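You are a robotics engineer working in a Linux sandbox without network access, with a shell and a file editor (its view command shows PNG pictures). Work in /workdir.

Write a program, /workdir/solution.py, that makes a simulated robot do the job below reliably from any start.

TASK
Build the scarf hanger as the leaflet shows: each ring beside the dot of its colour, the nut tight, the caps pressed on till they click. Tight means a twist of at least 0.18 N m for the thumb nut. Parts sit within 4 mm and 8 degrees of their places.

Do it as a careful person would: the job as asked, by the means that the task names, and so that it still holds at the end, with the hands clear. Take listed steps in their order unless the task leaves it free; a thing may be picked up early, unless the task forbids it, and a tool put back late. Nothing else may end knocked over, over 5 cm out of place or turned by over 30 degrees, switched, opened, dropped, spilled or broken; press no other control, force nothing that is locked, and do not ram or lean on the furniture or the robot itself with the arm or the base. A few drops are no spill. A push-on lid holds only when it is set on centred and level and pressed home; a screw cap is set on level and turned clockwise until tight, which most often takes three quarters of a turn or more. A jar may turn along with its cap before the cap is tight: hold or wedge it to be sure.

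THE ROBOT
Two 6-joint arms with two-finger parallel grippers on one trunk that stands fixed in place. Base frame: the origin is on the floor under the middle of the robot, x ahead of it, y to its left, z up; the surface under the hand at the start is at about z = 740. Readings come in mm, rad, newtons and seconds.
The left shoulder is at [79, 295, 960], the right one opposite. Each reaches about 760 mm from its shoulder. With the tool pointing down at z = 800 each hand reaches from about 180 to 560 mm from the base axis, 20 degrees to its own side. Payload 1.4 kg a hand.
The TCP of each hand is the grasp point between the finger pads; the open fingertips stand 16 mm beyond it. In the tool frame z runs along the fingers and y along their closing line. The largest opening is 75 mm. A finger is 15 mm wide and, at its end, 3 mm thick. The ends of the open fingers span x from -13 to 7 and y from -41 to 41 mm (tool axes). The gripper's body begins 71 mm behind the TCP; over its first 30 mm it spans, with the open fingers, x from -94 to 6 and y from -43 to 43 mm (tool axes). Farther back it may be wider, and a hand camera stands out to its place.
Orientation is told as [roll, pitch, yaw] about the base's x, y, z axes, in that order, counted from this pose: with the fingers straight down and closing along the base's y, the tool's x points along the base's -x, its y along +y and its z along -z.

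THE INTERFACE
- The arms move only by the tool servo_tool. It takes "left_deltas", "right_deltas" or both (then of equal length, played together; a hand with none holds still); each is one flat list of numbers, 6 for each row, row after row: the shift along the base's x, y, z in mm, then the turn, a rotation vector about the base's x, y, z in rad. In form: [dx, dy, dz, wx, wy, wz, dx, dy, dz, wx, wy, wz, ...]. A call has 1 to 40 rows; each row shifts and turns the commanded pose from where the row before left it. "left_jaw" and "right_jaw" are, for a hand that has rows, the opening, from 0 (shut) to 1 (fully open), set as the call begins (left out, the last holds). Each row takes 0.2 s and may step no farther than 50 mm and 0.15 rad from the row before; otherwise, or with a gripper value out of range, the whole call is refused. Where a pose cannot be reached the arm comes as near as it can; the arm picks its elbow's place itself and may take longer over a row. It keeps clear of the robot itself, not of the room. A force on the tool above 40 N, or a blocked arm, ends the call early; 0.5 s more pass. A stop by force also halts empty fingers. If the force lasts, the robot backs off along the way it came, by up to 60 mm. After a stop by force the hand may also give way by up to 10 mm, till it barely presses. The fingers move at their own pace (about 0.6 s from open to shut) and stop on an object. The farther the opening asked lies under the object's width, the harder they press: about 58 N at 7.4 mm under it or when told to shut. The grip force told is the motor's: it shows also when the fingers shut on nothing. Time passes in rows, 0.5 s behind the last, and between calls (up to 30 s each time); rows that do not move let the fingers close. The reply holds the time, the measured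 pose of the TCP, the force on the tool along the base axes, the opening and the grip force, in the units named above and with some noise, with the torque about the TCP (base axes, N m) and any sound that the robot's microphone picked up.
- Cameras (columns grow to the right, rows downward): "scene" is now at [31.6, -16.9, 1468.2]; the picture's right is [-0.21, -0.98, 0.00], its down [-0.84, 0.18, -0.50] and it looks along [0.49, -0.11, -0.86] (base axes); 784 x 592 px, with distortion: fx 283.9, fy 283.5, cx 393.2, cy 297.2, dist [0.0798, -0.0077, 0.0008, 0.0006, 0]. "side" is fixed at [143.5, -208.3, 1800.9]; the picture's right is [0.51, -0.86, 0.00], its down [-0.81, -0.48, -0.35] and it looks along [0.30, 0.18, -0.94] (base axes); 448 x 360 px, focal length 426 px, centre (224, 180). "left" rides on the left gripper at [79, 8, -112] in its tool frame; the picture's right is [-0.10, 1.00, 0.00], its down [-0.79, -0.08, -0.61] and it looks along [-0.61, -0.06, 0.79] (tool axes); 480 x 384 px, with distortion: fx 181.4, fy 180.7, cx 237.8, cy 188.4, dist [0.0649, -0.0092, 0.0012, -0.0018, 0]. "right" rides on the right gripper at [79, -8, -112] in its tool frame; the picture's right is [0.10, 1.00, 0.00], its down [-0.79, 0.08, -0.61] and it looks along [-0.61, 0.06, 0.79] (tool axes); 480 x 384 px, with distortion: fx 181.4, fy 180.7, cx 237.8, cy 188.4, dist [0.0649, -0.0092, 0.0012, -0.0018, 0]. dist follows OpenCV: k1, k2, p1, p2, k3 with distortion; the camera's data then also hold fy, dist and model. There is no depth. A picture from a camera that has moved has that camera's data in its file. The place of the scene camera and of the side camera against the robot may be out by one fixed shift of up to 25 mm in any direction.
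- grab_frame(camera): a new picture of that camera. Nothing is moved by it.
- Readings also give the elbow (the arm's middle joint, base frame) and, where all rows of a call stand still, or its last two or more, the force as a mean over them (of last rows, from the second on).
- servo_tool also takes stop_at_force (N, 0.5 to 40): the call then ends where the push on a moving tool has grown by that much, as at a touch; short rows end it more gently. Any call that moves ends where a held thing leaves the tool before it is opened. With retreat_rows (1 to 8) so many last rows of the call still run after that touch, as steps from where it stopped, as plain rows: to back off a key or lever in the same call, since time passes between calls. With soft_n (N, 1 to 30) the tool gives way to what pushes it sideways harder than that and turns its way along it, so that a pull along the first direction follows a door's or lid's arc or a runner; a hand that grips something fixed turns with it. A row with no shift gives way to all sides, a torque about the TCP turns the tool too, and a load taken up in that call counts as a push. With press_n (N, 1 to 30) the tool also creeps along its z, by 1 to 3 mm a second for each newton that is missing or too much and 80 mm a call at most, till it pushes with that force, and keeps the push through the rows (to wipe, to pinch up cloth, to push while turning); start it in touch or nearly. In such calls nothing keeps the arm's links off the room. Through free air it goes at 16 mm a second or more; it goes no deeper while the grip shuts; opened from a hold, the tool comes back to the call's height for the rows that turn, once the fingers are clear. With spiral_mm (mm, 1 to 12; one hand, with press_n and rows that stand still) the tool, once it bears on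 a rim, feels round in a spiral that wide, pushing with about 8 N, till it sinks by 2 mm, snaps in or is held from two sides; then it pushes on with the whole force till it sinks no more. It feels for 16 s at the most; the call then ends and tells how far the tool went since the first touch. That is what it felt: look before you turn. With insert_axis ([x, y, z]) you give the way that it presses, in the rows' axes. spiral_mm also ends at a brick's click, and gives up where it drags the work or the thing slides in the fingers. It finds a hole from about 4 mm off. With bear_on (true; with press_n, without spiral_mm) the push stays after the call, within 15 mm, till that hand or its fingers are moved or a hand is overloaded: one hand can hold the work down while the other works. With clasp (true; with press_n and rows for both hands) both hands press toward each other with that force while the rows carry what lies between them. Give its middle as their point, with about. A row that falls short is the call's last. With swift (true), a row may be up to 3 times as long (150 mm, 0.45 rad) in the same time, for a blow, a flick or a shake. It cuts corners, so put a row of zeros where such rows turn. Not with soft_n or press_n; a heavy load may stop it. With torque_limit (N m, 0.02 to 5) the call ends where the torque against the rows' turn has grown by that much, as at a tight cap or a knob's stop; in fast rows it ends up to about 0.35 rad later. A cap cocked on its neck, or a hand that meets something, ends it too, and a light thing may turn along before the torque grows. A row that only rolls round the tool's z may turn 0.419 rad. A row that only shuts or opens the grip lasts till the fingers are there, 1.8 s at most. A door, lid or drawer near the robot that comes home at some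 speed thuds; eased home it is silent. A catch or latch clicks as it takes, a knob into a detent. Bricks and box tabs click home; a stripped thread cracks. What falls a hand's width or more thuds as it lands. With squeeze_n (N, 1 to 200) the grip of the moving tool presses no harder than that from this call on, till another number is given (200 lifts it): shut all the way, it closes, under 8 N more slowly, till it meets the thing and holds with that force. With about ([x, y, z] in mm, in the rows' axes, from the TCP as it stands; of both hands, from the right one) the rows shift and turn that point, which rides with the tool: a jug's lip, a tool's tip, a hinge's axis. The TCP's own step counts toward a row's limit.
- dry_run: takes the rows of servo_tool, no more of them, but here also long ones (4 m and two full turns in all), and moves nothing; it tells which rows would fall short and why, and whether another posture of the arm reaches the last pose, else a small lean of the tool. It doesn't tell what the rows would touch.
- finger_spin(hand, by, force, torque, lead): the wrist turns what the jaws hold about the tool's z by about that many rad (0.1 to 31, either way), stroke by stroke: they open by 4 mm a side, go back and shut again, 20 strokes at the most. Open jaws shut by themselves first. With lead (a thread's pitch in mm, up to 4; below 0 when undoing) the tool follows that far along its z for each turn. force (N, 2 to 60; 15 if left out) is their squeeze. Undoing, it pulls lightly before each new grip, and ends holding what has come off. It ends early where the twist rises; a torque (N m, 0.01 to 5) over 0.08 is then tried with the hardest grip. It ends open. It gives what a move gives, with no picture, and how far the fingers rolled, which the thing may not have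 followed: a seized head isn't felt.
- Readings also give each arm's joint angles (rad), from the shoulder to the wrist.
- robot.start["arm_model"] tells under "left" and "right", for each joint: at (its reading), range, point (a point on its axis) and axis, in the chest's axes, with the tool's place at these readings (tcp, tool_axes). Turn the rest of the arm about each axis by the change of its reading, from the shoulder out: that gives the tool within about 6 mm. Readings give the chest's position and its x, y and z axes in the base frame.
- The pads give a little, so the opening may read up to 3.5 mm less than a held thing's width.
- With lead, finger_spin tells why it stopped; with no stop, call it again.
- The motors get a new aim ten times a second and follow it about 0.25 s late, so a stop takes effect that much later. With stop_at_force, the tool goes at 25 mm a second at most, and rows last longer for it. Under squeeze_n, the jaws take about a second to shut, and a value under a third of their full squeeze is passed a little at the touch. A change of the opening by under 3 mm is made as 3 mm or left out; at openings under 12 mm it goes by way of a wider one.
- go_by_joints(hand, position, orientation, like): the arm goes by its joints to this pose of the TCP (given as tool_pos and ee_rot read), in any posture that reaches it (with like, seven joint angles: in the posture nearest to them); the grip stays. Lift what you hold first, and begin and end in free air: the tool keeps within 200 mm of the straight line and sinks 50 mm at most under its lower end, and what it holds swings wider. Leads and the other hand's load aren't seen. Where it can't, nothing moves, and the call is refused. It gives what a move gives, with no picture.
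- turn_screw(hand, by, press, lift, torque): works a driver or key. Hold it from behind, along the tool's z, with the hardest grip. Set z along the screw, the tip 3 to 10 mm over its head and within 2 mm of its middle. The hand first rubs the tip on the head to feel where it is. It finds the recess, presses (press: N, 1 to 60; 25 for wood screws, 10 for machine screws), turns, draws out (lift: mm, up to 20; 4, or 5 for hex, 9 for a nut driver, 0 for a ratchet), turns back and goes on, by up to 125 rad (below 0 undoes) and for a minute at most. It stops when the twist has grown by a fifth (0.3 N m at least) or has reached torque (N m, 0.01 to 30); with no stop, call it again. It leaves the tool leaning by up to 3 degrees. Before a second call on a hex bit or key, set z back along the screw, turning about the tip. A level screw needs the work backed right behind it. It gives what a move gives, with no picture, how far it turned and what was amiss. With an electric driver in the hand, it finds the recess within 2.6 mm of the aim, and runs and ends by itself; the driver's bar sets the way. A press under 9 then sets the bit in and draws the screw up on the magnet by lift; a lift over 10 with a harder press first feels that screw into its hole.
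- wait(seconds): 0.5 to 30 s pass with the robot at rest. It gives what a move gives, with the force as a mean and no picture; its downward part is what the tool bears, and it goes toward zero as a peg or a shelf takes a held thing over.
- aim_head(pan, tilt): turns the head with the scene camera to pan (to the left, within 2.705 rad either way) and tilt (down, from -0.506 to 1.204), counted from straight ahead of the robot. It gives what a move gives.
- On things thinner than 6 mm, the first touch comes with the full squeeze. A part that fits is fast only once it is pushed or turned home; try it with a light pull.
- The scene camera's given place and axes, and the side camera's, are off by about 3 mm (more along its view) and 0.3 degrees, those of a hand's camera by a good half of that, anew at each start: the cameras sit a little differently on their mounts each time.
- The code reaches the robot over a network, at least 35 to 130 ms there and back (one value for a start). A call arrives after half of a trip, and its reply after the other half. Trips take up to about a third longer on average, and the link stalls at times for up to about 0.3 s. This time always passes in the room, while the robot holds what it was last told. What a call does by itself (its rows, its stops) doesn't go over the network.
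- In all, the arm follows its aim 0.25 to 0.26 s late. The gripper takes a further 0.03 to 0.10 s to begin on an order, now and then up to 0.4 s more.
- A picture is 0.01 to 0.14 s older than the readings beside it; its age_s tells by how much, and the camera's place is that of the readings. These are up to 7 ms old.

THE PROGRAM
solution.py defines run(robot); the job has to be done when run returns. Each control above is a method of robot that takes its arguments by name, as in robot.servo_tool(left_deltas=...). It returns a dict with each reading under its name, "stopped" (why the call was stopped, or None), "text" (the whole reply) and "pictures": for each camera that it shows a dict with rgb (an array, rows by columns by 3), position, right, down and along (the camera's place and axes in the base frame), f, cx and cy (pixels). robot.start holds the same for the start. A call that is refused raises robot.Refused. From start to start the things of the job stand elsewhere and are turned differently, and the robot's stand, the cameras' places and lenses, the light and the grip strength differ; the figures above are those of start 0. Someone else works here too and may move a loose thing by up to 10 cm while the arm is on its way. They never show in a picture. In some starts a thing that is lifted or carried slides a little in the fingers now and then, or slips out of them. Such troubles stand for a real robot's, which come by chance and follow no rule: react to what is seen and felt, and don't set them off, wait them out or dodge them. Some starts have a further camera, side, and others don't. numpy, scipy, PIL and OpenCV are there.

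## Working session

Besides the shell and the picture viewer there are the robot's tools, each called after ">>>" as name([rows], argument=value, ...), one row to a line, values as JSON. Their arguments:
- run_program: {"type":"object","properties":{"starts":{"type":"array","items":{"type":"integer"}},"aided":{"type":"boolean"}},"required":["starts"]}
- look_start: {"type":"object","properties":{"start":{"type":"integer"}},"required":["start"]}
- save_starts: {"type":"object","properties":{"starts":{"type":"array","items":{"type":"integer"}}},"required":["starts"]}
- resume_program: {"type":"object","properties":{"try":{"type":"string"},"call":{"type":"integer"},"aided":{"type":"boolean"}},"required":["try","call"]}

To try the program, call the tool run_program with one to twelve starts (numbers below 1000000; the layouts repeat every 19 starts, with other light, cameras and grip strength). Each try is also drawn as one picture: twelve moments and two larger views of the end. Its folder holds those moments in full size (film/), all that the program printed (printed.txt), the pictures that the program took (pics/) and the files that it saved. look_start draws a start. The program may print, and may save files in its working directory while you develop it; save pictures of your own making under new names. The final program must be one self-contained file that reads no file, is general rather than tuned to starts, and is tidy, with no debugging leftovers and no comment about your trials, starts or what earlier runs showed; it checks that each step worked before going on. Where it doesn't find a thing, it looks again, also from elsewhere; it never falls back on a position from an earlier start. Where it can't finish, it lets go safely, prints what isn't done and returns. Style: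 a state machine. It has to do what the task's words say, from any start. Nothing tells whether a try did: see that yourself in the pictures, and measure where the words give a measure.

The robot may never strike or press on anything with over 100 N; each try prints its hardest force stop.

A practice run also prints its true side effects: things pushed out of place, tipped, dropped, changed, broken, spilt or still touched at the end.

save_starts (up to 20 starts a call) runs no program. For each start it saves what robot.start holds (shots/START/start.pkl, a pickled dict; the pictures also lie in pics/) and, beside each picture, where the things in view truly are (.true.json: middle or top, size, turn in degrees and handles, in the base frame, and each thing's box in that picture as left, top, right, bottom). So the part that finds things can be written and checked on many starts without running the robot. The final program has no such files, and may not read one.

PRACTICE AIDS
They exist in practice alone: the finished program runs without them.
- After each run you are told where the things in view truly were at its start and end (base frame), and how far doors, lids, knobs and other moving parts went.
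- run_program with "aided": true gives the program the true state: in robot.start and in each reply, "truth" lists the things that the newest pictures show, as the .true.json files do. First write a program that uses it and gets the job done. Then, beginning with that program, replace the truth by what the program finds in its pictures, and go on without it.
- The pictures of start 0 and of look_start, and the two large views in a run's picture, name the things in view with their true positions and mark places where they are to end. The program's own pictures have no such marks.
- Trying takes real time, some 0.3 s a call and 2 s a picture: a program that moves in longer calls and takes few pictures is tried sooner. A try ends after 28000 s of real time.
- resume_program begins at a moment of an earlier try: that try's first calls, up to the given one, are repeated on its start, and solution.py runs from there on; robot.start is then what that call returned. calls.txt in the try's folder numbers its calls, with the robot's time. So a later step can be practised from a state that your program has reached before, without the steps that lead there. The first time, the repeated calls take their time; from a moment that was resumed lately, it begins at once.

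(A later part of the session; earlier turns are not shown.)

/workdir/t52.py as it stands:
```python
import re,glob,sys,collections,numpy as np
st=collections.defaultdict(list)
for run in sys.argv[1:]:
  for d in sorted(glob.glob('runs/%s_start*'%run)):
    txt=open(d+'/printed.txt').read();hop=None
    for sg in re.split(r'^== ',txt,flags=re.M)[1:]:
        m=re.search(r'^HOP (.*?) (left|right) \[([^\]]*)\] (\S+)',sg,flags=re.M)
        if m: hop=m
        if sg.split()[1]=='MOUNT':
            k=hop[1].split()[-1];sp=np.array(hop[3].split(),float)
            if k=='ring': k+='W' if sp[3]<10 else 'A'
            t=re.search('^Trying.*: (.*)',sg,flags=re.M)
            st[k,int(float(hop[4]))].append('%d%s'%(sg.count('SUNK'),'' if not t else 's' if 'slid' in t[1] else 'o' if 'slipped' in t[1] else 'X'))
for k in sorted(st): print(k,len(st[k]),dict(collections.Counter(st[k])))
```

```bash
cd /workdir && cat src/g_plan.py; cat off.py
```

```text
# ---------------------------------------------------------------- planning

PITCHES = np.radians([0, 8, 16, 24, 32, 40, 47, -30])
GRIP_HEIGHT, LOOK_HEIGHT, TAB_WIDTH = 2.0, 30.0, 18.4
# The joint room that a hand needs where a part lies, and where it sets one down and has to make up for its grip.
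TAKING_ROOM, PLACING_ROOM = 0.06, 0.2


def grasps_round(middle, radius, width, degrees):
    """Grasps as (x, y, tool yaw, width) that close toward the middle of a circle, both ways round."""
    return [(*(middle + radius * np.array([np.cos(a), np.sin(a)])), a + side, width)
            for a in np.radians(degrees) for side in (-np.pi / 2, np.pi / 2)]


RING_GRASPS = np.array(grasps_round(RING_MIDDLE, 0, 2 * RING_OUT, range(-48, 49, 12))
                       + grasps_round(RING_MIDDLE, RING_OUT - 3, 6.0, range(-210, 31, 15))
                       + grasps_round(np.zeros(2), 0, TAB_WIDTH, [0]))
BAR_GRASPS = np.array([(side * x, (back - 37.5) / 2, yaw, back + 37.5)
                       for x, back in ((117, 16), (185, -1)) for side in (-1, 1) for yaw in (0, np.pi)])
GRASPS = {BAR: BAR_GRASPS,
          HOOK: np.array(grasps_round(BOW_MIDDLE, (BOW_OUT + BOW_IN) / 2, BOW_OUT - BOW_IN, range(-34, 171, 12))
                         + grasps_round(NECK_MIDDLE, 0, BOW_OUT - BOW_IN, [132.3])),
          **{ring: RING_GRASPS for ring in RINGS.values()},
          **{kind: np.array(grasps_round(np.zeros(2), 0, width, range(0, 180, 12)))
             for kind, width in ((DISC, 36), (NUT, 28), (CAP, 17))}}


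def opening(width):
    return np.minimum(width + 18, WIDE_OPEN)


def grasp_stances(poses, grasps, pitches):
    """Stances by pose, grasp and pitch."""
    stances = np.zeros(poses.shape[:-2] + (len(grasps), len(pitches), 5))
    stances[..., :3] = carry(poses, np.c_[grasps[:, :2], np.full(len(grasps), GRIP_HEIGHT - TABLE)])[..., None, :]
    stances[..., 3] = wrapped(yaw_of(poses)[..., None] + grasps[:, 2])[..., None]
    stances[..., 4] = pitches
    return stances


def handling_costs(arm, kind, poses, obstacles, room=TAKING_ROOM):
    """How awkward it is to take or set down a part, by pose, grasp and pitch."""
    grasps = GRASPS[kind]
    stances = grasp_stances(poses, grasps, PITCHES)
    allowed = np.zeros(stances.shape[:-1], bool)
    for width in set(grasps[:, 3]):
        some = stances[:, grasps[:, 3] == width]
        allowed[:, grasps[:, 3] == width] = obstacles.allow(arm, some, opening(width), room=room)
    above = stances[allowed] + (0, 0, LOOK_HEIGHT, 0, 0)
    allowed[allowed] = obstacles.allow(arm, above, opening(grasps[:, 3].min()), room=room - 0.03)
    cramp = np.maximum(0.3 - joint_room(arm.calibration.joints_for(tool_at(stances))), 0)
    unsure = 2 * (PITCHES < 0) + (grasps[:, 3:] == TAB_WIDTH)
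    return np.where(allowed, (PITCHES / 0.8) ** 2 + (cramp / 0.22) ** 2 + unsure, np.inf)


@functools.cache
def seating_costs(arm, kind):
    """What it adds, by grasp and pitch, to have to bring a part's hole exactly over its pin: the hole
    should be in plain sight, and near the fingers, since the wrist gives way to a long lever."""
    grasps, costs = GRASPS[kind], 5 * (PITCHES / 0.8) ** 2 + 2 * (np.abs(PITCHES) > 0.35)
    if kind.is_round:
        return costs
    costs = costs + np.maximum(norm(grasps[:, :2], axis=1, keepdims=True) ** 2 - 43 ** 2, 0) / 60 ** 2
    tab = np.c_[box_points(-9, 9, -9, 9), np.full(4, 11)]
    for width in set(grasps[:, 3]):
        view = arm.masked(arm.lens, np.eye(4), width)
        grips = inv(tool_at(grasp_stances(flat(0, 0), grasps[grasps[:, 3] == width], PITCHES))) @ flat(0, 0)
        hidden = 1 - view.shows(view.project(carry(grips, tab)), 12).mean(-1)
        sight = carry(inv(grips), [view.pose[:3, 3]])[..., 0, :]
        slant = norm(sight[..., :2], axis=-1) / sight[..., 2]
        costs[grasps[:, 3] == width] += 4 * hidden + 0.25 * slant ** 2
    return costs


def footprint(kind, margin):
    """Points that cover a part and a margin round it."""
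    corners = np.vstack([piece[::2] if len(piece) > 8 else piece for piece in kind.pieces])
    corners = np.vstack([corners, kind.middle[:2], (0, 0)])
    points = (corners[:, None] + np.vstack([disc_points((0, 0), margin, 6), (0, 0)])).reshape(-1, 2)
    return np.c_[points, np.zeros(len(points))]


def lies_in(zone, part):
    return not zone.clear(carry(levelled(part.pose), footprint(part.kind, 0)) + UP)


def free_spots(bench, kind, obstacles, count, chance):
    """Some poses in which a part may be laid on the table, those that both arms reach first."""
    places = chance.uniform(np.r_[bench.low, -np.pi], np.r_[bench.high, np.pi], (20 * count, 3))
    nearer, farther = np.sort([norm(places[:, :2] - ARM_BASE[hand][:2], axis=1) for hand in HANDS], 0)
    places = places[np.argsort(np.maximum(farther, 560) + chance.exponential(150, len(places)) + 999 * (nearer > 540))]
    poses = flat(places[:, 0], places[:, 1], places[:, 2] * (not kind.is_round))
    points = carry(poses, footprint(kind, 7)) + UP
    return poses[obstacles.clear(points) & (bench.overhang(points) < (-8 if kind.is_round else 7))][:count]


class Grasp:
    """How an arm takes a thing: where in the thing's frame, across what width, and how it leans."""

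    def __init__(self, arm, kind, index, pitch):
        self.arm, self.kind, self.spot, self.pitch = arm, kind, GRASPS[kind][index], PITCHES[pitch]
        self.width = self.spot[3]

    def stance(self, lying, lift=0.0):
        return grasp_stances(lying, self.spot[None], [self.pitch])[0, 0] + (0, 0, lift, 0, 0)


def easiest(arms, kind, costs):
    """The grasp with the least of the costs by arm, grasp and pitch; None where none is possible."""
    k, index, pitch = np.unravel_index(np.argmin(costs), np.shape(costs))
    return Grasp(arms[k], kind, index, pitch) if np.isfinite(np.min(costs)) else None


class Hop:
    """One carry of a part, to a pose on the table or to its seat."""

    def __init__(self, part, grasp, goal, end_grasp, seat, cost):
        self.part, self.grasp, self.goal, self.end_grasp, self.seat, self.cost = part, grasp, goal, end_grasp, seat, cost


def plan_hop(bench, arms, part, zone, seat, slack, attempt):
    """The first carry of the easiest chain that takes a part to its seat, by way of up to two spots on the
    table where it changes hands or grasp. Without a seat, the carry to a spot outside the zone.
    Later attempts stray ever farther from the easiest grasp."""
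    kind, obstacles, roomy = part.kind, bench.obstacles(part, slack), bench.obstacles(part, ROOMY)
    taken = roomy if seat else Obstacles(np.maximum(roomy.heights, zone.heights))
    known = np.array([part.pose] + ([bench.bar @ seat.pose] if seat else []))
    rooms = np.array([TAKING_ROOM, PLACING_ROOM]) + slack / 130
    chance = np.random.default_rng(attempt)
    whim = chance.random((len(arms), len(GRASPS[kind]), 1)) + chance.random((len(arms), 1, len(PITCHES)))
    for spot_count, good_enough in ((0, 2.2), (200, 3.5), (800, np.inf))[not seat:]:
        poses = np.r_[known, free_spots(bench, kind, taken, spot_count, chance)]
        spots = slice(len(known), None)
        costs = np.stack([np.vstack([handling_costs(arm, kind, T[None], obstacles, room) for T, room in zip(known, rooms)]
                                    + [handling_costs(arm, kind, poses[spots], roomy, PLACING_ROOM)]) for arm in arms], 1)
        costs[0] += 0.25 * np.clip(attempt - 1, 0, 4) * (whim - 0.5)
        to_go = np.full(len(poses), np.inf)
        if seat:
            costs[1] += [np.broadcast_to(seating_costs(arm, kind), costs.shape[2:]) for arm in arms]
            to_go[1] = 0
        else:
            to_go[spots] = norm(poses[spots, :2, 3] - part.pose[:2, 3], axis=1) / 500
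        # A round part need not be set down with the yaw that it was taken with.
        links = costs.min(2, keepdims=True) if kind.is_round else costs
        shape, links = links.shape, links.reshape(len(poses), -1)
        for _ in range(2 if seat else 0):
            to_go[spots] = 1 + (links[spots] + (links + to_go[:, None]).min(0)).min(1)
        totals = 1 + links[0] + links + to_go[:, None]
        if totals.min() < good_enough:
            break
    if not np.isfinite(totals.min()):
        return None
    node, k, first, pitch = np.unravel_index(totals.argmin(), shape)
    last = first
    if kind.is_round:
        yaws = GRASPS[kind][:, 2]
        twist = np.abs(wrapped(yaws + yaw_of(poses[node]) - (yaws + yaw_of(poses[0]))[:, None]))
        both = costs[0, k, :, pitch, None] + costs[node, k, :, pitch] + 0.02 * twist
        first, last = np.unravel_index(both.argmin(), both.shape)
    return Hop(part, Grasp(arms[k], kind, first, pitch), poses[node], Grasp(arms[k], kind, last, pitch),
               seat if node < len(known) else None, totals.min())


def sliding_grasp(bench, arms, site, obstacles):
    """The easiest grasp by which to slide the bar to a site. Its tapering ends would slip out of a grip."""
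    costs = np.array([handling_costs(arm, BAR, slide(bench.bar, site, 4), obstacles).max(0) for arm in arms])
    return easiest(arms, BAR, np.where(np.abs(BAR_GRASPS[:, :1]) < 150, costs, np.inf))


SPIN_RADIUS, NUT_GRIP_HEIGHT, NUT_OPENING = 116.0, BAR_TOP + DISC_TOP + 5, 42.0


def longest_stroke(arm, stud, obstacles):
    """The widest range of yaws through which a hand can turn over the stud."""
    yaws = np.arange(-3.1, 3.1, 0.1)
    stances = np.stack(np.broadcast_arrays(*stud[:2], NUT_GRIP_HEIGHT, yaws, 0.0), -1)
    free = (obstacles.allow(arm, stances, NUT_OPENING, room=0.1)
            & obstacles.allow(arm, at_height(stances, 50), NUT_OPENING, room=0.03))
    runs = np.flatnonzero(np.diff(np.r_[0, free, 0])).reshape(-1, 2)
    first, end = max(runs, key=np.diff, default=(0, 1))
    return yaws[first], yaws[end - 1]


def steadying_costs(arm, bar, stud, obstacles):
    """How awkward it is, by grasp and pitch, to straddle the near end of the bar clear of the hand at the nut."""
    stances = grasp_stances(bar, BAR_GRASPS, PITCHES)
    apart = norm(carry(tool_at(stances), PALM)[..., :2] - stud[:2], axis=-1).min(-1) - SPIN_RADIUS
    possible = (apart > 42) & ((stances[..., 1] - stud[1]) * ARM_BASE[arm.hand][1] > 0)
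    return np.where(possible, handling_costs(arm, BAR, bar[None], obstacles)[0] + np.maximum(48 - apart, 0) / 10, np.inf)


class Tightening:
    """How one arm turns the nut, from the high yaw to the low one, while its peer keeps the bar from turning."""

    def __init__(self, arm, bar, obstacles):
        self.arm, self.stud = arm, carry(bar, [[0, STUD_Y, 0]])[0]
        self.low, self.high = longest_stroke(arm, self.stud, obstacles)
        costs = steadying_costs(arm.peer, bar, self.stud, obstacles)
        self.steadying = easiest([arm.peer], BAR, costs[None])
        self.cost = 4 / (self.high - self.low) - 1.5 + costs.min() if self.high - self.low > 0.8 else np.inf


def plan_tightening(arms, bar, obstacles):
    return min((Tightening(arm, bar, obstacles) for arm in arms), key=lambda plan: plan.cost)


def building_cost(bench, arms, site, seats):
    """How awkward it is to fill these seats with the bar at a site."""
    clamped = bench.seats[2].done
    shapes = [carry(site @ seat.pose, footprint(seat.kind, 0)) for seat in bench.seats if seat.filled or seat in seats]
    overhang = bench.overhang(np.vstack([carry(site, footprint(BAR, 0))] + shapes[clamped:]))
    points = np.vstack([carry(site, footprint(BAR, 0))] + shapes) + UP
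    if overhang > 20 or not bench.fixed[TIGHT].clear(points):
        return np.inf
    cost = max(overhang + 14, 0) / 8 + clamped * max(bench.overhang(points), 0) / 40 + (not bench.fixed[ROOMY].clear(points))
    for kind in dict.fromkeys(seat.kind for seat in seats):
        poses = np.array([site @ seat.pose for seat in seats if seat.kind is kind])
        costs = [handling_costs(arm, kind, poses, bench.fixed[0], PLACING_ROOM + 0.02) + seating_costs(arm, kind) for arm in arms]
        cost += np.min(costs, (0, 2, 3)).sum()
        if kind is NUT:
            cost += plan_tightening(arms, site, bench.fixed[0]).cost
    return cost


def choose_site(bench, arms):
    """Where to go on building: where the bar lies, unless it is much easier elsewhere. The bar may be
    moved again between the work at the stud and the work at the pegs."""
    stages = [[seat for seat in seats if not seat.done] for seats in (bench.seats[:3], bench.seats[3:])]
    now, *later = [seats for seats in stages if seats]

    def cost_at(site, limit):
        cost = building_cost(bench, arms, site, now)
        if cost < limit:
            zone = bench.reserved(site)
            cost += sum(lies_in(zone, part) for part in bench.parts)
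            cost += sum(min(building_cost(bench, arms, site, seats), 5) for seats in later)
        return cost

    best, least = bench.bar, cost_at(bench.bar, np.inf)
    x, y, yaw = *bench.bar[:2, 3], yaw_of(bench.bar)
    sites = np.array([flat(x + dx, y + dy, yaw + share * (np.sign(yaw) * np.pi / 2 - yaw))
                      for dx in range(-180, 141, 10) for dy in (0, -35, 35, -70, 70) for share in (1, 0.5)])
    moves = 2.5 + bar_apart(sites, bench.bar) / 100
    for move, site in sorted(zip(moves, sites), key=lambda pair: pair[0]):
        if move < least:
            cost = move + cost_at(site, least - move)
            if cost < least and sliding_grasp(bench, arms, site, bench.fixed[0]):
                best, least = site, cost
    note("site", least, gap(best, bench.bar))
    return best


def grasp_room(bench, arms, part):
    """The room on the table that a hand would need to take a part if nothing else lay near."""
    room = Obstacles()
    grasp = easiest(arms, part.kind, [handling_costs(arm, part.kind, part.pose[None], bench.fixed[TIGHT])[0] for arm in arms])
    for point in carry(tool_at(grasp.stance(part.pose)), np.vstack([*fingers(opening(grasp.width)), PALM])) if grasp else []:
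        if point[2] < TABLE + 18:
            room.add(point[None], 18, 10)
    return room


def plan_fetch(bench, arms, parts, zone, seat, attempt):
    """The easiest carry that brings one of the parts nearer to the seat, or without a seat out of the zone.
    That may be to take away a part that lies in the hand's way."""
    for slack in (0, TIGHT):
        hops = [hop for part in parts if (hop := plan_hop(bench, arms, part, zone, seat, slack, attempt))]
        if hops:
            return min(hops, key=lambda hop: hop.cost)
    for part in parts:
        room = grasp_room(bench, arms, part)
        both = Obstacles(np.maximum(room.heights, zone.heights))
        for other in bench.parts:
            if other is not part and lies_in(room, other):
                if hop := plan_hop(bench, arms, other, both, None, TIGHT, attempt):
                    return hop
    raise Trouble(f"no hand can bring the {parts[0].kind.name} to its place")
"""python3 off.py RUN_DIR CALL STATE [nstates]: replay from a checkpoint with current sources"""
import sys,glob,os
for f in sorted(glob.glob('/workdir/src/*.py'))+['/workdir/devtail.py']: exec(compile(open(f).read(),f,'exec'))
def resume(d,n,state=None):
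    d=os.path.abspath(d);first=min(int(os.path.basename(f)[1:-4]) for f in glob.glob(d+'/s[0-9]*.pkl'));first=first if first>10 else 0
    b=load_state(Replay(d+'/calls.pkl',n-first),d+'/s%d.pkl'%n)
    if state: b.state=State[state]
    return b
def checkpoint(b): print('==',b.state.name)
if __name__=='__main__':
    b=resume(sys.argv[1],int(sys.argv[2]),sys.argv[3]);os.system('rm -rf /workdir/tmp/rp');os.makedirs('/workdir/tmp/rp');os.chdir('/workdir/tmp/rp')
    try:
        for _ in range(int(sys.argv[4])): checkpoint(b);b.state=getattr(b,b.state.name.lower())()
    except (EOFError,Trouble) as e: print('END',e)
```

```bash
cd /workdir && head -12 runs/031_start82/printed.txt | cut -c1-200; echo; head -30 runs/031_start80/printed.txt | cut -c1-200; echo; sed -n 175,200p runs/031_start78/printed.txt | cut -c1-170; cat t11.py t34.py
```

```text
== 0 EXPLORE 0s real 0
Trying to find the bar, the table and the leaflet: the bar is not in sight.
== 4 RECOVER 6s real 8
== 4 EXPLORE 6s real 8
Trying to find the bar, the table and the leaflet: the bar is not in sight.
== 8 RECOVER 15s real 15
== 8 EXPLORE 15s real 15
bench [ 529.3  -105.88] -90.01 [ 385.3  -571.88] [780.3  362.12] [ 669.11 -105.59] ['pink', 'orange', 'green', 'blue', 'purple']
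== 12 SURVEY 23s real 25
survey n177/0.61 p[ 529.08 -105.89  740.15] r[ -0.04   0.13 -89.79] sw-0.12 ['ho', 'cl', 'th', 'pi', 'or', 'gr', 'bl', 'pu', 'ca', 'ca', 'ca', 'ca', 'ca']
== 13 PLAN 23s real 30
== 13 CALIBRATE 23s real 30

== 0 EXPLORE 0s real 0
bench [305.33  11.18] -90.58 [ 205.33 -460.82] [600.33 473.18] [476.88  11.43] ['pink', 'orange', 'green', 'blue', 'purple']
== 4 SURVEY 8s real 9
survey n184/0.64 p[305.33  11.15 739.97] r[  0.17  -0.14 -90.5 ] sw-0.10 ['ho', 'cl', 'th', 'pi', 'or', 'gr', 'bl', 'pu', 'ca', 'ca', 'ca', 'ca', 'ca']
== 5 PLAN 8s real 13
== 5 CALIBRATE 8s real 13
Trying to learn where an arm truly is: the left hand has no free way.
== 7 RECOVER 18s real 25
== 7 SURVEY 18s real 25
survey n184/0.64 p[305.57  11.15 739.39] r[  0.24  -0.11 -90.47] sw-0.10 ['ho', 'cl', 'th', 'pi', 'or', 'gr', 'bl', 'pu', 'ca', 'ca', 'ca', 'ca', 'ca']
== 9 PLAN 21s real 31
== 9 CALIBRATE 21s real 31
calib [0.16] 187 0.83
calib [0.89 0.92] 245 0.92
calib [1.65 1.65 1.93] 182 0.84
calib [1.9  1.47 1.98 2.06] 244 0.86
calib [2.06 1.88 2.   2.36 2.14] 173 0.78
calib [2.26 1.84 2.13 2.56 2.85 3.67] 185 0.83
calib [2.13 2.46 2.48 3.34 2.56 3.51 2.53] 239 0.83
== 27 PLAN 72s real 80
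== 27 CALIBRATE 72s real 80
calib [0.02] 220 0.94
calib [1.2  1.23] 271 0.95
calib [1.14 3.35 3.05] 159 0.94
calib [1.87 4.55 3.43 4.  ] 244 0.89
calib [2.13 5.01 3.58 3.97 2.86] 184 0.94
calib [2.18 5.05 3.82 4.25 2.64 1.74] 181 0.93
calib [2.07 5.14 3.9  4.49 2.5  1.45 1.59] 173 0.95
== 44 PLAN 119s real 122
site 5.43 [0. 0. 0. 0. 0. 0.]

pick thumb nut n78/0.75 p[426.68 314.07 741.98] r[-0.08 -0.04  0.  ] sw0.04 [1.22 2.33 1.98]
low [-1.2  -0.19] 2.90 0.88
shut 3.86 26.20
grip n52/0.80 p[-311.55  426.74  740.92] r[-0.02 -0.   89.77] sw-0.01 [0.26 0.2  0.03] 26.20
  TEXT 242 stopped in row 5 (left hand): the held thing left the tool; the commanded pose is now the measured one
== 242 MOUNT 473s real 471
Trying to put the part on its pin: the thumb nut has slipped out of the fingers.
== 242 RECOVER 473s real 471
== 242 SURVEY 473s real 471
survey n197/0.72 p[365.59  79.54 739.24] r[-0.23  0.07 89.97] sw-0.07 ['th', 'pi', 'or', 'gr', 'bl', 'pu', 'ca', 'ca', 'ca', 'ca', 'ca']
== 244 PLAN 480s real 476
HOP thumb nut left [ 0.    0.   -1.57 28.  ] 0.00 [425.5  311.01] [347.66  79.47] True 1.00
== 244 PICK 480s real 476
pick thumb nut n82/0.79 p[426.49 313.02 741.94] r[-0.06 -0.03  0.  ] sw0.05 [0.98 2.01 1.94]
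low [-1.    0.22] 1.96 0.76
shut 2.52 24.80
grip n43/0.72 p[-312.68  424.06  740.84] r[-0.03  0.02 90.05] sw-0.05 [0.14 0.18 0.07] 24.80
== 257 MOUNT 502s real 491
grip n46/0.77 p[-42.09 355.31 782.7 ] r[ 0.05 -0.44 90.05] sw-0.08 [-0.09 -0.06  0.03] 24.80
slid [ 0.05 -0.03 -0.01] [-0.   -0.06 -0.  ]
sight [ 1.21  1.56 21.92] [ 0.15 -0.42  0.  ]
grip n53/0.85 p[-39.53 355.   778.01] r[-0.14  0.06 90.05] sw-0.07 [-0.06  0.02  0.03] 24.80
slid [ 0.08 -0.02 -0.03] [ 0.  -0.1  0. ]
sight [ 0.61  1.17 17.11] [-0.11  0.04  0.  ]
grip n45/0.75 p[-39.72 354.78 776.95] r[-0.36 -0.07 90.05] sw-0.08 [-0.04  0.01  0.02] 24.80
slid [ 0.1  -0.02 -0.04] [ 0.01 -0.14  0.  ]
import sys,glob,os,pickle,re
for f in sorted(glob.glob('/workdir/src/*.py'))+['/workdir/devtail.py']: exec(compile(open(f).read(),f,'exec'))
def calls(d):
    f=open(d+'/calls.pkl','rb');s=pickle.load(f);out=[]
    while True:
        try: n,k,r=pickle.load(f)
        except Exception: return s,out
        r.pop('pictures',None);out.append((n,k,r))
def rd(r,h): return pose(Rotation.from_euler('xyz',r[h+'_ee_rot']).as_matrix()@TOOL_DOWN,r[h+'_tool_pos'])
if __name__=='__main__':
  for d in sys.argv[1:]:
    s,C=calls(d);seen=0
    for i,(n,k,r) in enumerate(C):
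        m=re.search(r'(left|right) hand out of reach.*\(row (\d+): (.*)\)',r['text']) or re.search(r'the (left|right) (forearm) (leant.*)',r['text'])
        if m and seen<4:
            seen+=1;h=m[1];T=rd(r,h)
            print(d[-7:],i+1,h,m[2],m[3][:50],'| st',stance_of(T),'q',np.array(r[h+'_joint angles']),'el',np.round(r[h+'_elbow']))
import sys,glob,re,cv2,numpy as np,mont
# overlays of a tag at printed lines: t34.py tag dir:line ...   (the last one at or before the line)
tag=sys.argv[1];ims=[]
for a in sys.argv[2:]:
    d,l=a.split(':');d='runs/'+d.replace('_','_start');L=open(d+'/printed.txt').read().split('\n')[:int(l)];n=sum(x.startswith(tag) for x in L)
    F=sorted(glob.glob(d+'/o*_%s.jpg'%tag),key=lambda f:int(re.search(r'/o(\d+)_',f)[1]))
    im=cv2.imread(F[n-1]);im=im[80:520,200:760].copy() if im.shape[1]==960 else cv2.resize(im[440:900,400:1200],(560,322))
    cv2.putText(im,a+' '+' '.join([x for x in L if x.startswith(tag)][-1].split('p[')[0].split()[1:]),(3,14),0,0.5,(0,255,255),1);ims.append(im)
mont.mont(ims,'tmp/a.png',3,1)
```

```bash
cd /workdir && sed -n 170,285p runs/031_start79/printed.txt | grep -vE "^slid|^grip" | cut -c1-170
```

```text
sight [-1.43 -0.95 15.46] [ 1.5  -0.91 -0.  ]
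sight [-0.44 -1.36 15.25] [ 1.36 -1.08 -0.  ]
sight [-0.4  -0.12 13.16] [ 1.47 -1.01 -0.  ]
sight [ 1.41 -0.37  9.04] [ 1.31 -1.48  0.  ]
SUNK 1 1.56 [ 1.41 -0.37] 0.97 [-0.34  0.3 ]
sight [ 1.99 -0.57  9.08] [ 1.3  -1.47  0.  ]
RUBBED 1.52 [ 1.99 -0.57] 1.60
DEPTH 1.52 [ 1.99 -0.57] 1.60
lifted 0.81
sight [ 0.97  0.35 13.63] [ 1.61 -1.2  -0.  ]
sight [-1.24  2.04 10.89] [ 2.13 -0.99 -0.01]
sight [-1.12  1.9  15.16] [ 2.11 -1.13 -0.01]
sight [-0.27  1.2  16.14] [ 2.09 -1.42 -0.01]
sight [-1.55  1.24 14.06] [ 2.28 -1.36 -0.01]
sight [ 0.16 -0.45  9.75] [ 1.79 -1.84  0.  ]
SUNK 2 0.85 [ 0.16 -0.45] -0.38 [-1.33  0.56]
sight [ 0.09 -0.98  9.41] [ 1.77 -1.89  0.01]
RUBBED 1.19 [ 0.09 -0.98] 0.77
DEPTH 1.19 [ 0.09 -0.98] 0.77
lifted 0.74
sight [-2.05  0.87 13.22] [ 2.28 -1.28 -0.01]
sight [-2.04  0.85 13.36] [ 2.29 -1.28 -0.01]
sight [-0.84 -0.04 15.64] [ 2.08 -1.54 -0.01]
sight [-1.64  0.58 13.36] [ 2.33 -1.45 -0.01]
sight [-0.43 -0.43  9.14] [ 2.   -1.83  0.  ]
SUNK 3 1.46 [-0.43 -0.43] 0.31 [-1.44  0.87]
sight [ 0.34 -0.51  9.22] [ 1.89 -1.87  0.  ]
RUBBED 1.38 [ 0.34 -0.51] 0.36
DEPTH 1.38 [ 0.34 -0.51] 0.36
lifted 0.54
sight [-1.51  1.01 13.89] [ 2.34 -1.28 -0.01]
sight [-1.56  1.   14.13] [ 2.4  -1.33 -0.01]
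sight [-0.77  0.35  9.45] [ 2.18 -1.66 -0.01]
SUNK 4 1.15 [-0.77  0.35] 0.30 [-1.14  1.17]
sight [ 0.09 -0.47  9.18] [ 1.87 -1.84  0.  ]
RUBBED 1.42 [ 0.09 -0.47] 0.19
DEPTH 1.42 [ 0.09 -0.47] 0.19
lifted -0.00
sight [-1.39  0.77 14.06] [ 2.26 -1.35 -0.01]
sight [-0.6   0.29 14.82] [ 2.18 -1.56 -0.01]
sight [-0.69  0.36 14.66] [ 2.23 -1.61 -0.01]
sight [ 0.47 -0.61  9.36] [ 1.99 -1.91  0.  ]
SUNK 5 1.24 [ 0.47 -0.61] 0.78 [-0.6   0.92]
sight [ 1.41 -0.93  9.33] [ 1.92 -1.93  0.  ]
RUBBED 1.27 [ 1.41 -0.93] 0.86
DEPTH 1.27 [ 1.41 -0.93] 0.86
lifted 0.39
Trying to put the part on its pin: the thumb nut does not go on its pin.
== 297 RECOVER 487s real 520
lifted -0.07
== 303 LAY 491s real 525
== 313 SURVEY 510s real 541
survey n182/0.68 p[450.48 -57.19 738.21] r[-0.23 -0.06 90.11] sw-0.05 ['th', 'pi', 'or', 'gr', 'bl', 'pu', 'ca', 'ca', 'ca', 'ca', 'ca']
== 315 PLAN 518s real 547
HOP thumb nut left [ 0.    0.    1.57 28.  ] 0.00 [585.52 239.89] [431.9  -57.08] True 1.12
== 315 PICK 518s real 547
pick thumb nut n73/0.70 p[584.68 240.74 741.06] r[0.02 0.02 0.  ] sw-0.18 [-0.85  0.85  1.06]
low [-2.54 -0.87] 2.02 -2.16
shut -0.10 26.80
== 331 MOUNT 543s real 563
sight [ 1.45  6.6  18.15] [ 0.41  0.08 -0.  ]
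```

```bash
cd /workdir && sed -n 128,172p runs/031_start79/printed.txt | cut -c1-170; echo ...; sed -n 283,330p runs/031_start79/printed.txt | grep -vE "^slid|^grip"| cut -c1-170 | head -20; python3 t52.py 030 031
```

```text
survey n180/0.67 p[450.25 -57.16 738.59] r[-0.24 -0.05 90.12] sw-0.06 ['th', 'pi', 'or', 'gr', 'bl', 'pu', 'ca', 'ca', 'ca', 'ca', 'ca']
== 187 PLAN 382s real 379
HOP thumb nut left [ 0.    0.    1.57 28.  ] 0.00 [585.16 237.7 ] [431.87 -57.09] True 1.11
== 187 PICK 382s real 379
pick thumb nut n70/0.67 p[584.33 238.11 742.09] r[ 0.05  0.03 -0.  ] sw-0.19 [-0.83  0.41  2.09]
low [-1.05 -1.19] 1.60 -2.26
shut 1.89 26.80
grip n43/0.68 p[ 244.14 -583.2   737.89] r[  0.07  -0.02 -89.87] sw0.20 [2.54 0.05 0.15] 26.80
== 201 MOUNT 405s real 396
grip n38/0.60 p[ 252.62 -360.25  780.14] r[  0.88  -0.17 -89.87] sw0.16 [-0.1  -0.04  0.03] 26.80
slid [ 0.05 -0.02 -0.01] [-0.   -0.32 -0.  ]
sight [ 5.1   8.08 19.68] [ 0.31 -0.5   0.  ]
grip n37/0.59 p[ 243.45 -362.29  777.84] r[  0.62   0.   -89.87] sw0.08 [0.06 0.03 0.02] 26.80
slid [ 0.02 -0.01 -0.03] [ 0.   -0.58 -0.  ]
sight [ 0.89  1.46 17.56] [ 0.27 -0.23 -0.  ]
grip n44/0.70 p[ 243.53 -362.31  775.44] r[  0.92  -0.1  -89.87] sw0.08 [ 0.05 -0.13  0.03] 26.80
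slid [-0.01 -0.07 -0.04] [-0.   -0.87 -0.01]
sight [ 0.54  0.28 15.1 ] [ 0.41 -0.5   0.  ]
grip n42/0.67 p[ 243.12 -361.59  772.98] r[  0.98   0.   -89.87] sw0.07 [-0.02  0.12  0.02] 26.80
slid [ 0.01 -0.01 -0.05] [ 0.   -1.04 -0.01]
sight [-0.18  0.67 12.77] [ 0.61 -0.53 -0.  ]
grip n44/0.70 p[ 243.15 -361.62  772.8 ] r[  1.35   0.   -89.87] sw0.02 [ 0.08 -0.05  0.03] 26.80
slid [-0.04 -0.04 -0.07] [ 0.   -1.31 -0.01]
sight [-0.16  0.72 12.75] [ 0.81 -0.71 -0.  ]
grip n38/0.60 p[ 242.69 -363.04  769.06] r[  1.25  -0.22 -89.87] sw0.04 [-0.06 -0.03  0.03] 26.80
slid [-0.01 -0.05 -0.08] [ 0.   -1.39 -0.01]
sight [ 0.49 -0.43  8.86] [ 0.73 -0.94  0.  ]
SUNK 0 1.74 [ 0.49 -0.43] 2.33 [0. 0.]
grip n40/0.63 p[ 242.66 -364.13  769.16] r[  1.5   -0.61 -89.86] sw-0.02 [0.04 0.01 0.03] 26.80
slid [-0.02 -0.05 -0.09] [-0.   -1.56 -0.01]
sight [ 0.71 -2.93  9.03] [ 0.59 -1.35  0.01]
RUBBED 1.57 [ 0.71 -2.93] 1.02
DEPTH 1.57 [ 0.71 -2.93] 1.02
lifted 0.22
grip n46/0.73 p[ 242.77 -359.78  775.13] r[  1.64   0.53 -89.86] sw0.02 [-0.04 -0.01  0.03] 26.80
slid [-0.01 -0.05 -0.11] [-0.01 -1.72 -0.01]
sight [-1.88 -0.62 14.5 ] [ 1.45 -0.59 -0.01]
grip n38/0.60 p[ 243.17 -360.79  775.72] r[  1.78   0.42 -89.86] sw0.02 [-0.01 -0.06  0.03] 26.80
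slid [ 0.   -0.09 -0.12] [-0.01 -1.87 -0.01]
sight [-1.81 -0.8  15.29] [ 1.5  -0.77 -0.01]
grip n43/0.68 p[ 244.44 -360.92  776.  ] r[  1.83   0.32 -89.86] sw-0.01 [ 0.05 -0.12  0.03] 26.80
slid [-0.02 -0.15 -0.13] [-0.01 -1.97 -0.02]
sight [-1.43 -0.95 15.46] [ 1.5  -0.91 -0.  ]
grip n48/0.76 p[ 245.36 -361.51  775.18] r[  1.74   0.1  -89.86] sw0.08 [-0.06 -0.06  0.03] 26.80
slid [ 0.   -0.18 -0.15] [-0.02 -1.98 -0.02]
...
sight [ 1.45  6.6  18.15] [ 0.41  0.08 -0.  ]
sight [ 1.83  1.56 18.12] [ 0.21 -0.3   0.  ]
sight [ 0.72  0.28 15.84] [ 0.25 -0.5   0.  ]
sight [-0.56  1.12 12.77] [ 0.53 -0.28 -0.  ]
sight [-0.43 -0.74 12.51] [ 0.56 -0.54  0.  ]
sight [-0.44 -0.66 12.57] [ 0.61 -0.66  0.  ]
sight [0.46 0.75 8.2 ] [ 0.64 -0.83  0.  ]
SUNK 0 2.40 [0.46 0.75] 0.59 [0. 0.]
sight [0.3  0.5  6.79] [ 0.76 -0.53 -0.  ]
RUBBED 3.81 [0.3 0.5] 1.00
DEPTH 3.81 [0.3 0.5] 1.00
== 351 INSPECT 567s real 594
SEATED thumb nut n77/0.74 p[430.47 -60.06 769.89] r[ 0.62 -0.22 96.02] sw-0.16 [-0.42  0.74  8.94  0.01 -0.01 -0.  ]
== 352 SURVEY 567s real 595
survey n190/0.71 p[448.77 -57.13 738.26] r[-0.23 -0.2  95.72] sw-0.11 ['pi', 'or', 'gr', 'bl', 'pu', 'ca', 'ca', 'ca', 'ca', 'ca']
== 355 PLAN 577s real 601
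== 355 TIGHTEN 577s real 601
low [-1.31 -0.05] 2.12 0.86
take [ 1.04 -0.38 -2.21] [-0.89  0.67  1.49] 27.40
stroke [426.37 -58.07  23.77  -1.29  -0.01] 0.03 0.00 [446.6  129.1    3.47  -1.47   0.7 ]
('cap', 0) 97 {'1': 93, '0s': 1, '2': 3}
('cap', 16) 9 {'1': 4, '3': 2, '2': 2, '6': 1}
('disc', 0) 24 {'1': 18, '0s': 2, '4': 1, '2': 2, '1s': 1}
('disc', 16) 1 {'1': 1}
('disc', 24) 2 {'0s': 1, '1': 1}
('hook', 0) 7 {'1': 5, '2': 2}
('hook', 8) 5 {'1': 4, '3': 1}
('hook', 16) 12 {'1': 10, '2': 2}
('hook', 24) 6 {'4s': 1, '0s': 4, '1s': 1}
('nut', 0) 22 {'1': 18, '2': 1, '0o': 1, '6X': 1, '3': 1}
('nut', 8) 1 {'1': 1}
('nut', 16) 1 {'2': 1}
('nut', 24) 1 {'1': 1}
('ringA', 0) 27 {'1': 22, '2': 4, '0s': 1}
('ringA', 8) 9 {'1': 7, '2': 1, '0s': 1}
('ringA', 16) 5 {'0s': 1, '1': 2, '2': 2}
('ringA', 24) 1 {'1': 1}
('ringW', 0) 47 {'1': 45, '2': 2}
('ringW', 8) 19 {'1': 16, '0X': 3}
('ringW', 16) 6 {'1': 6}
```

```bash
cd /workdir && python3 t34.py grip 031_79:150 031_79:190 031_79:260 && cp tmp/a.png tmp/b.png
```

```text
(no output)
```

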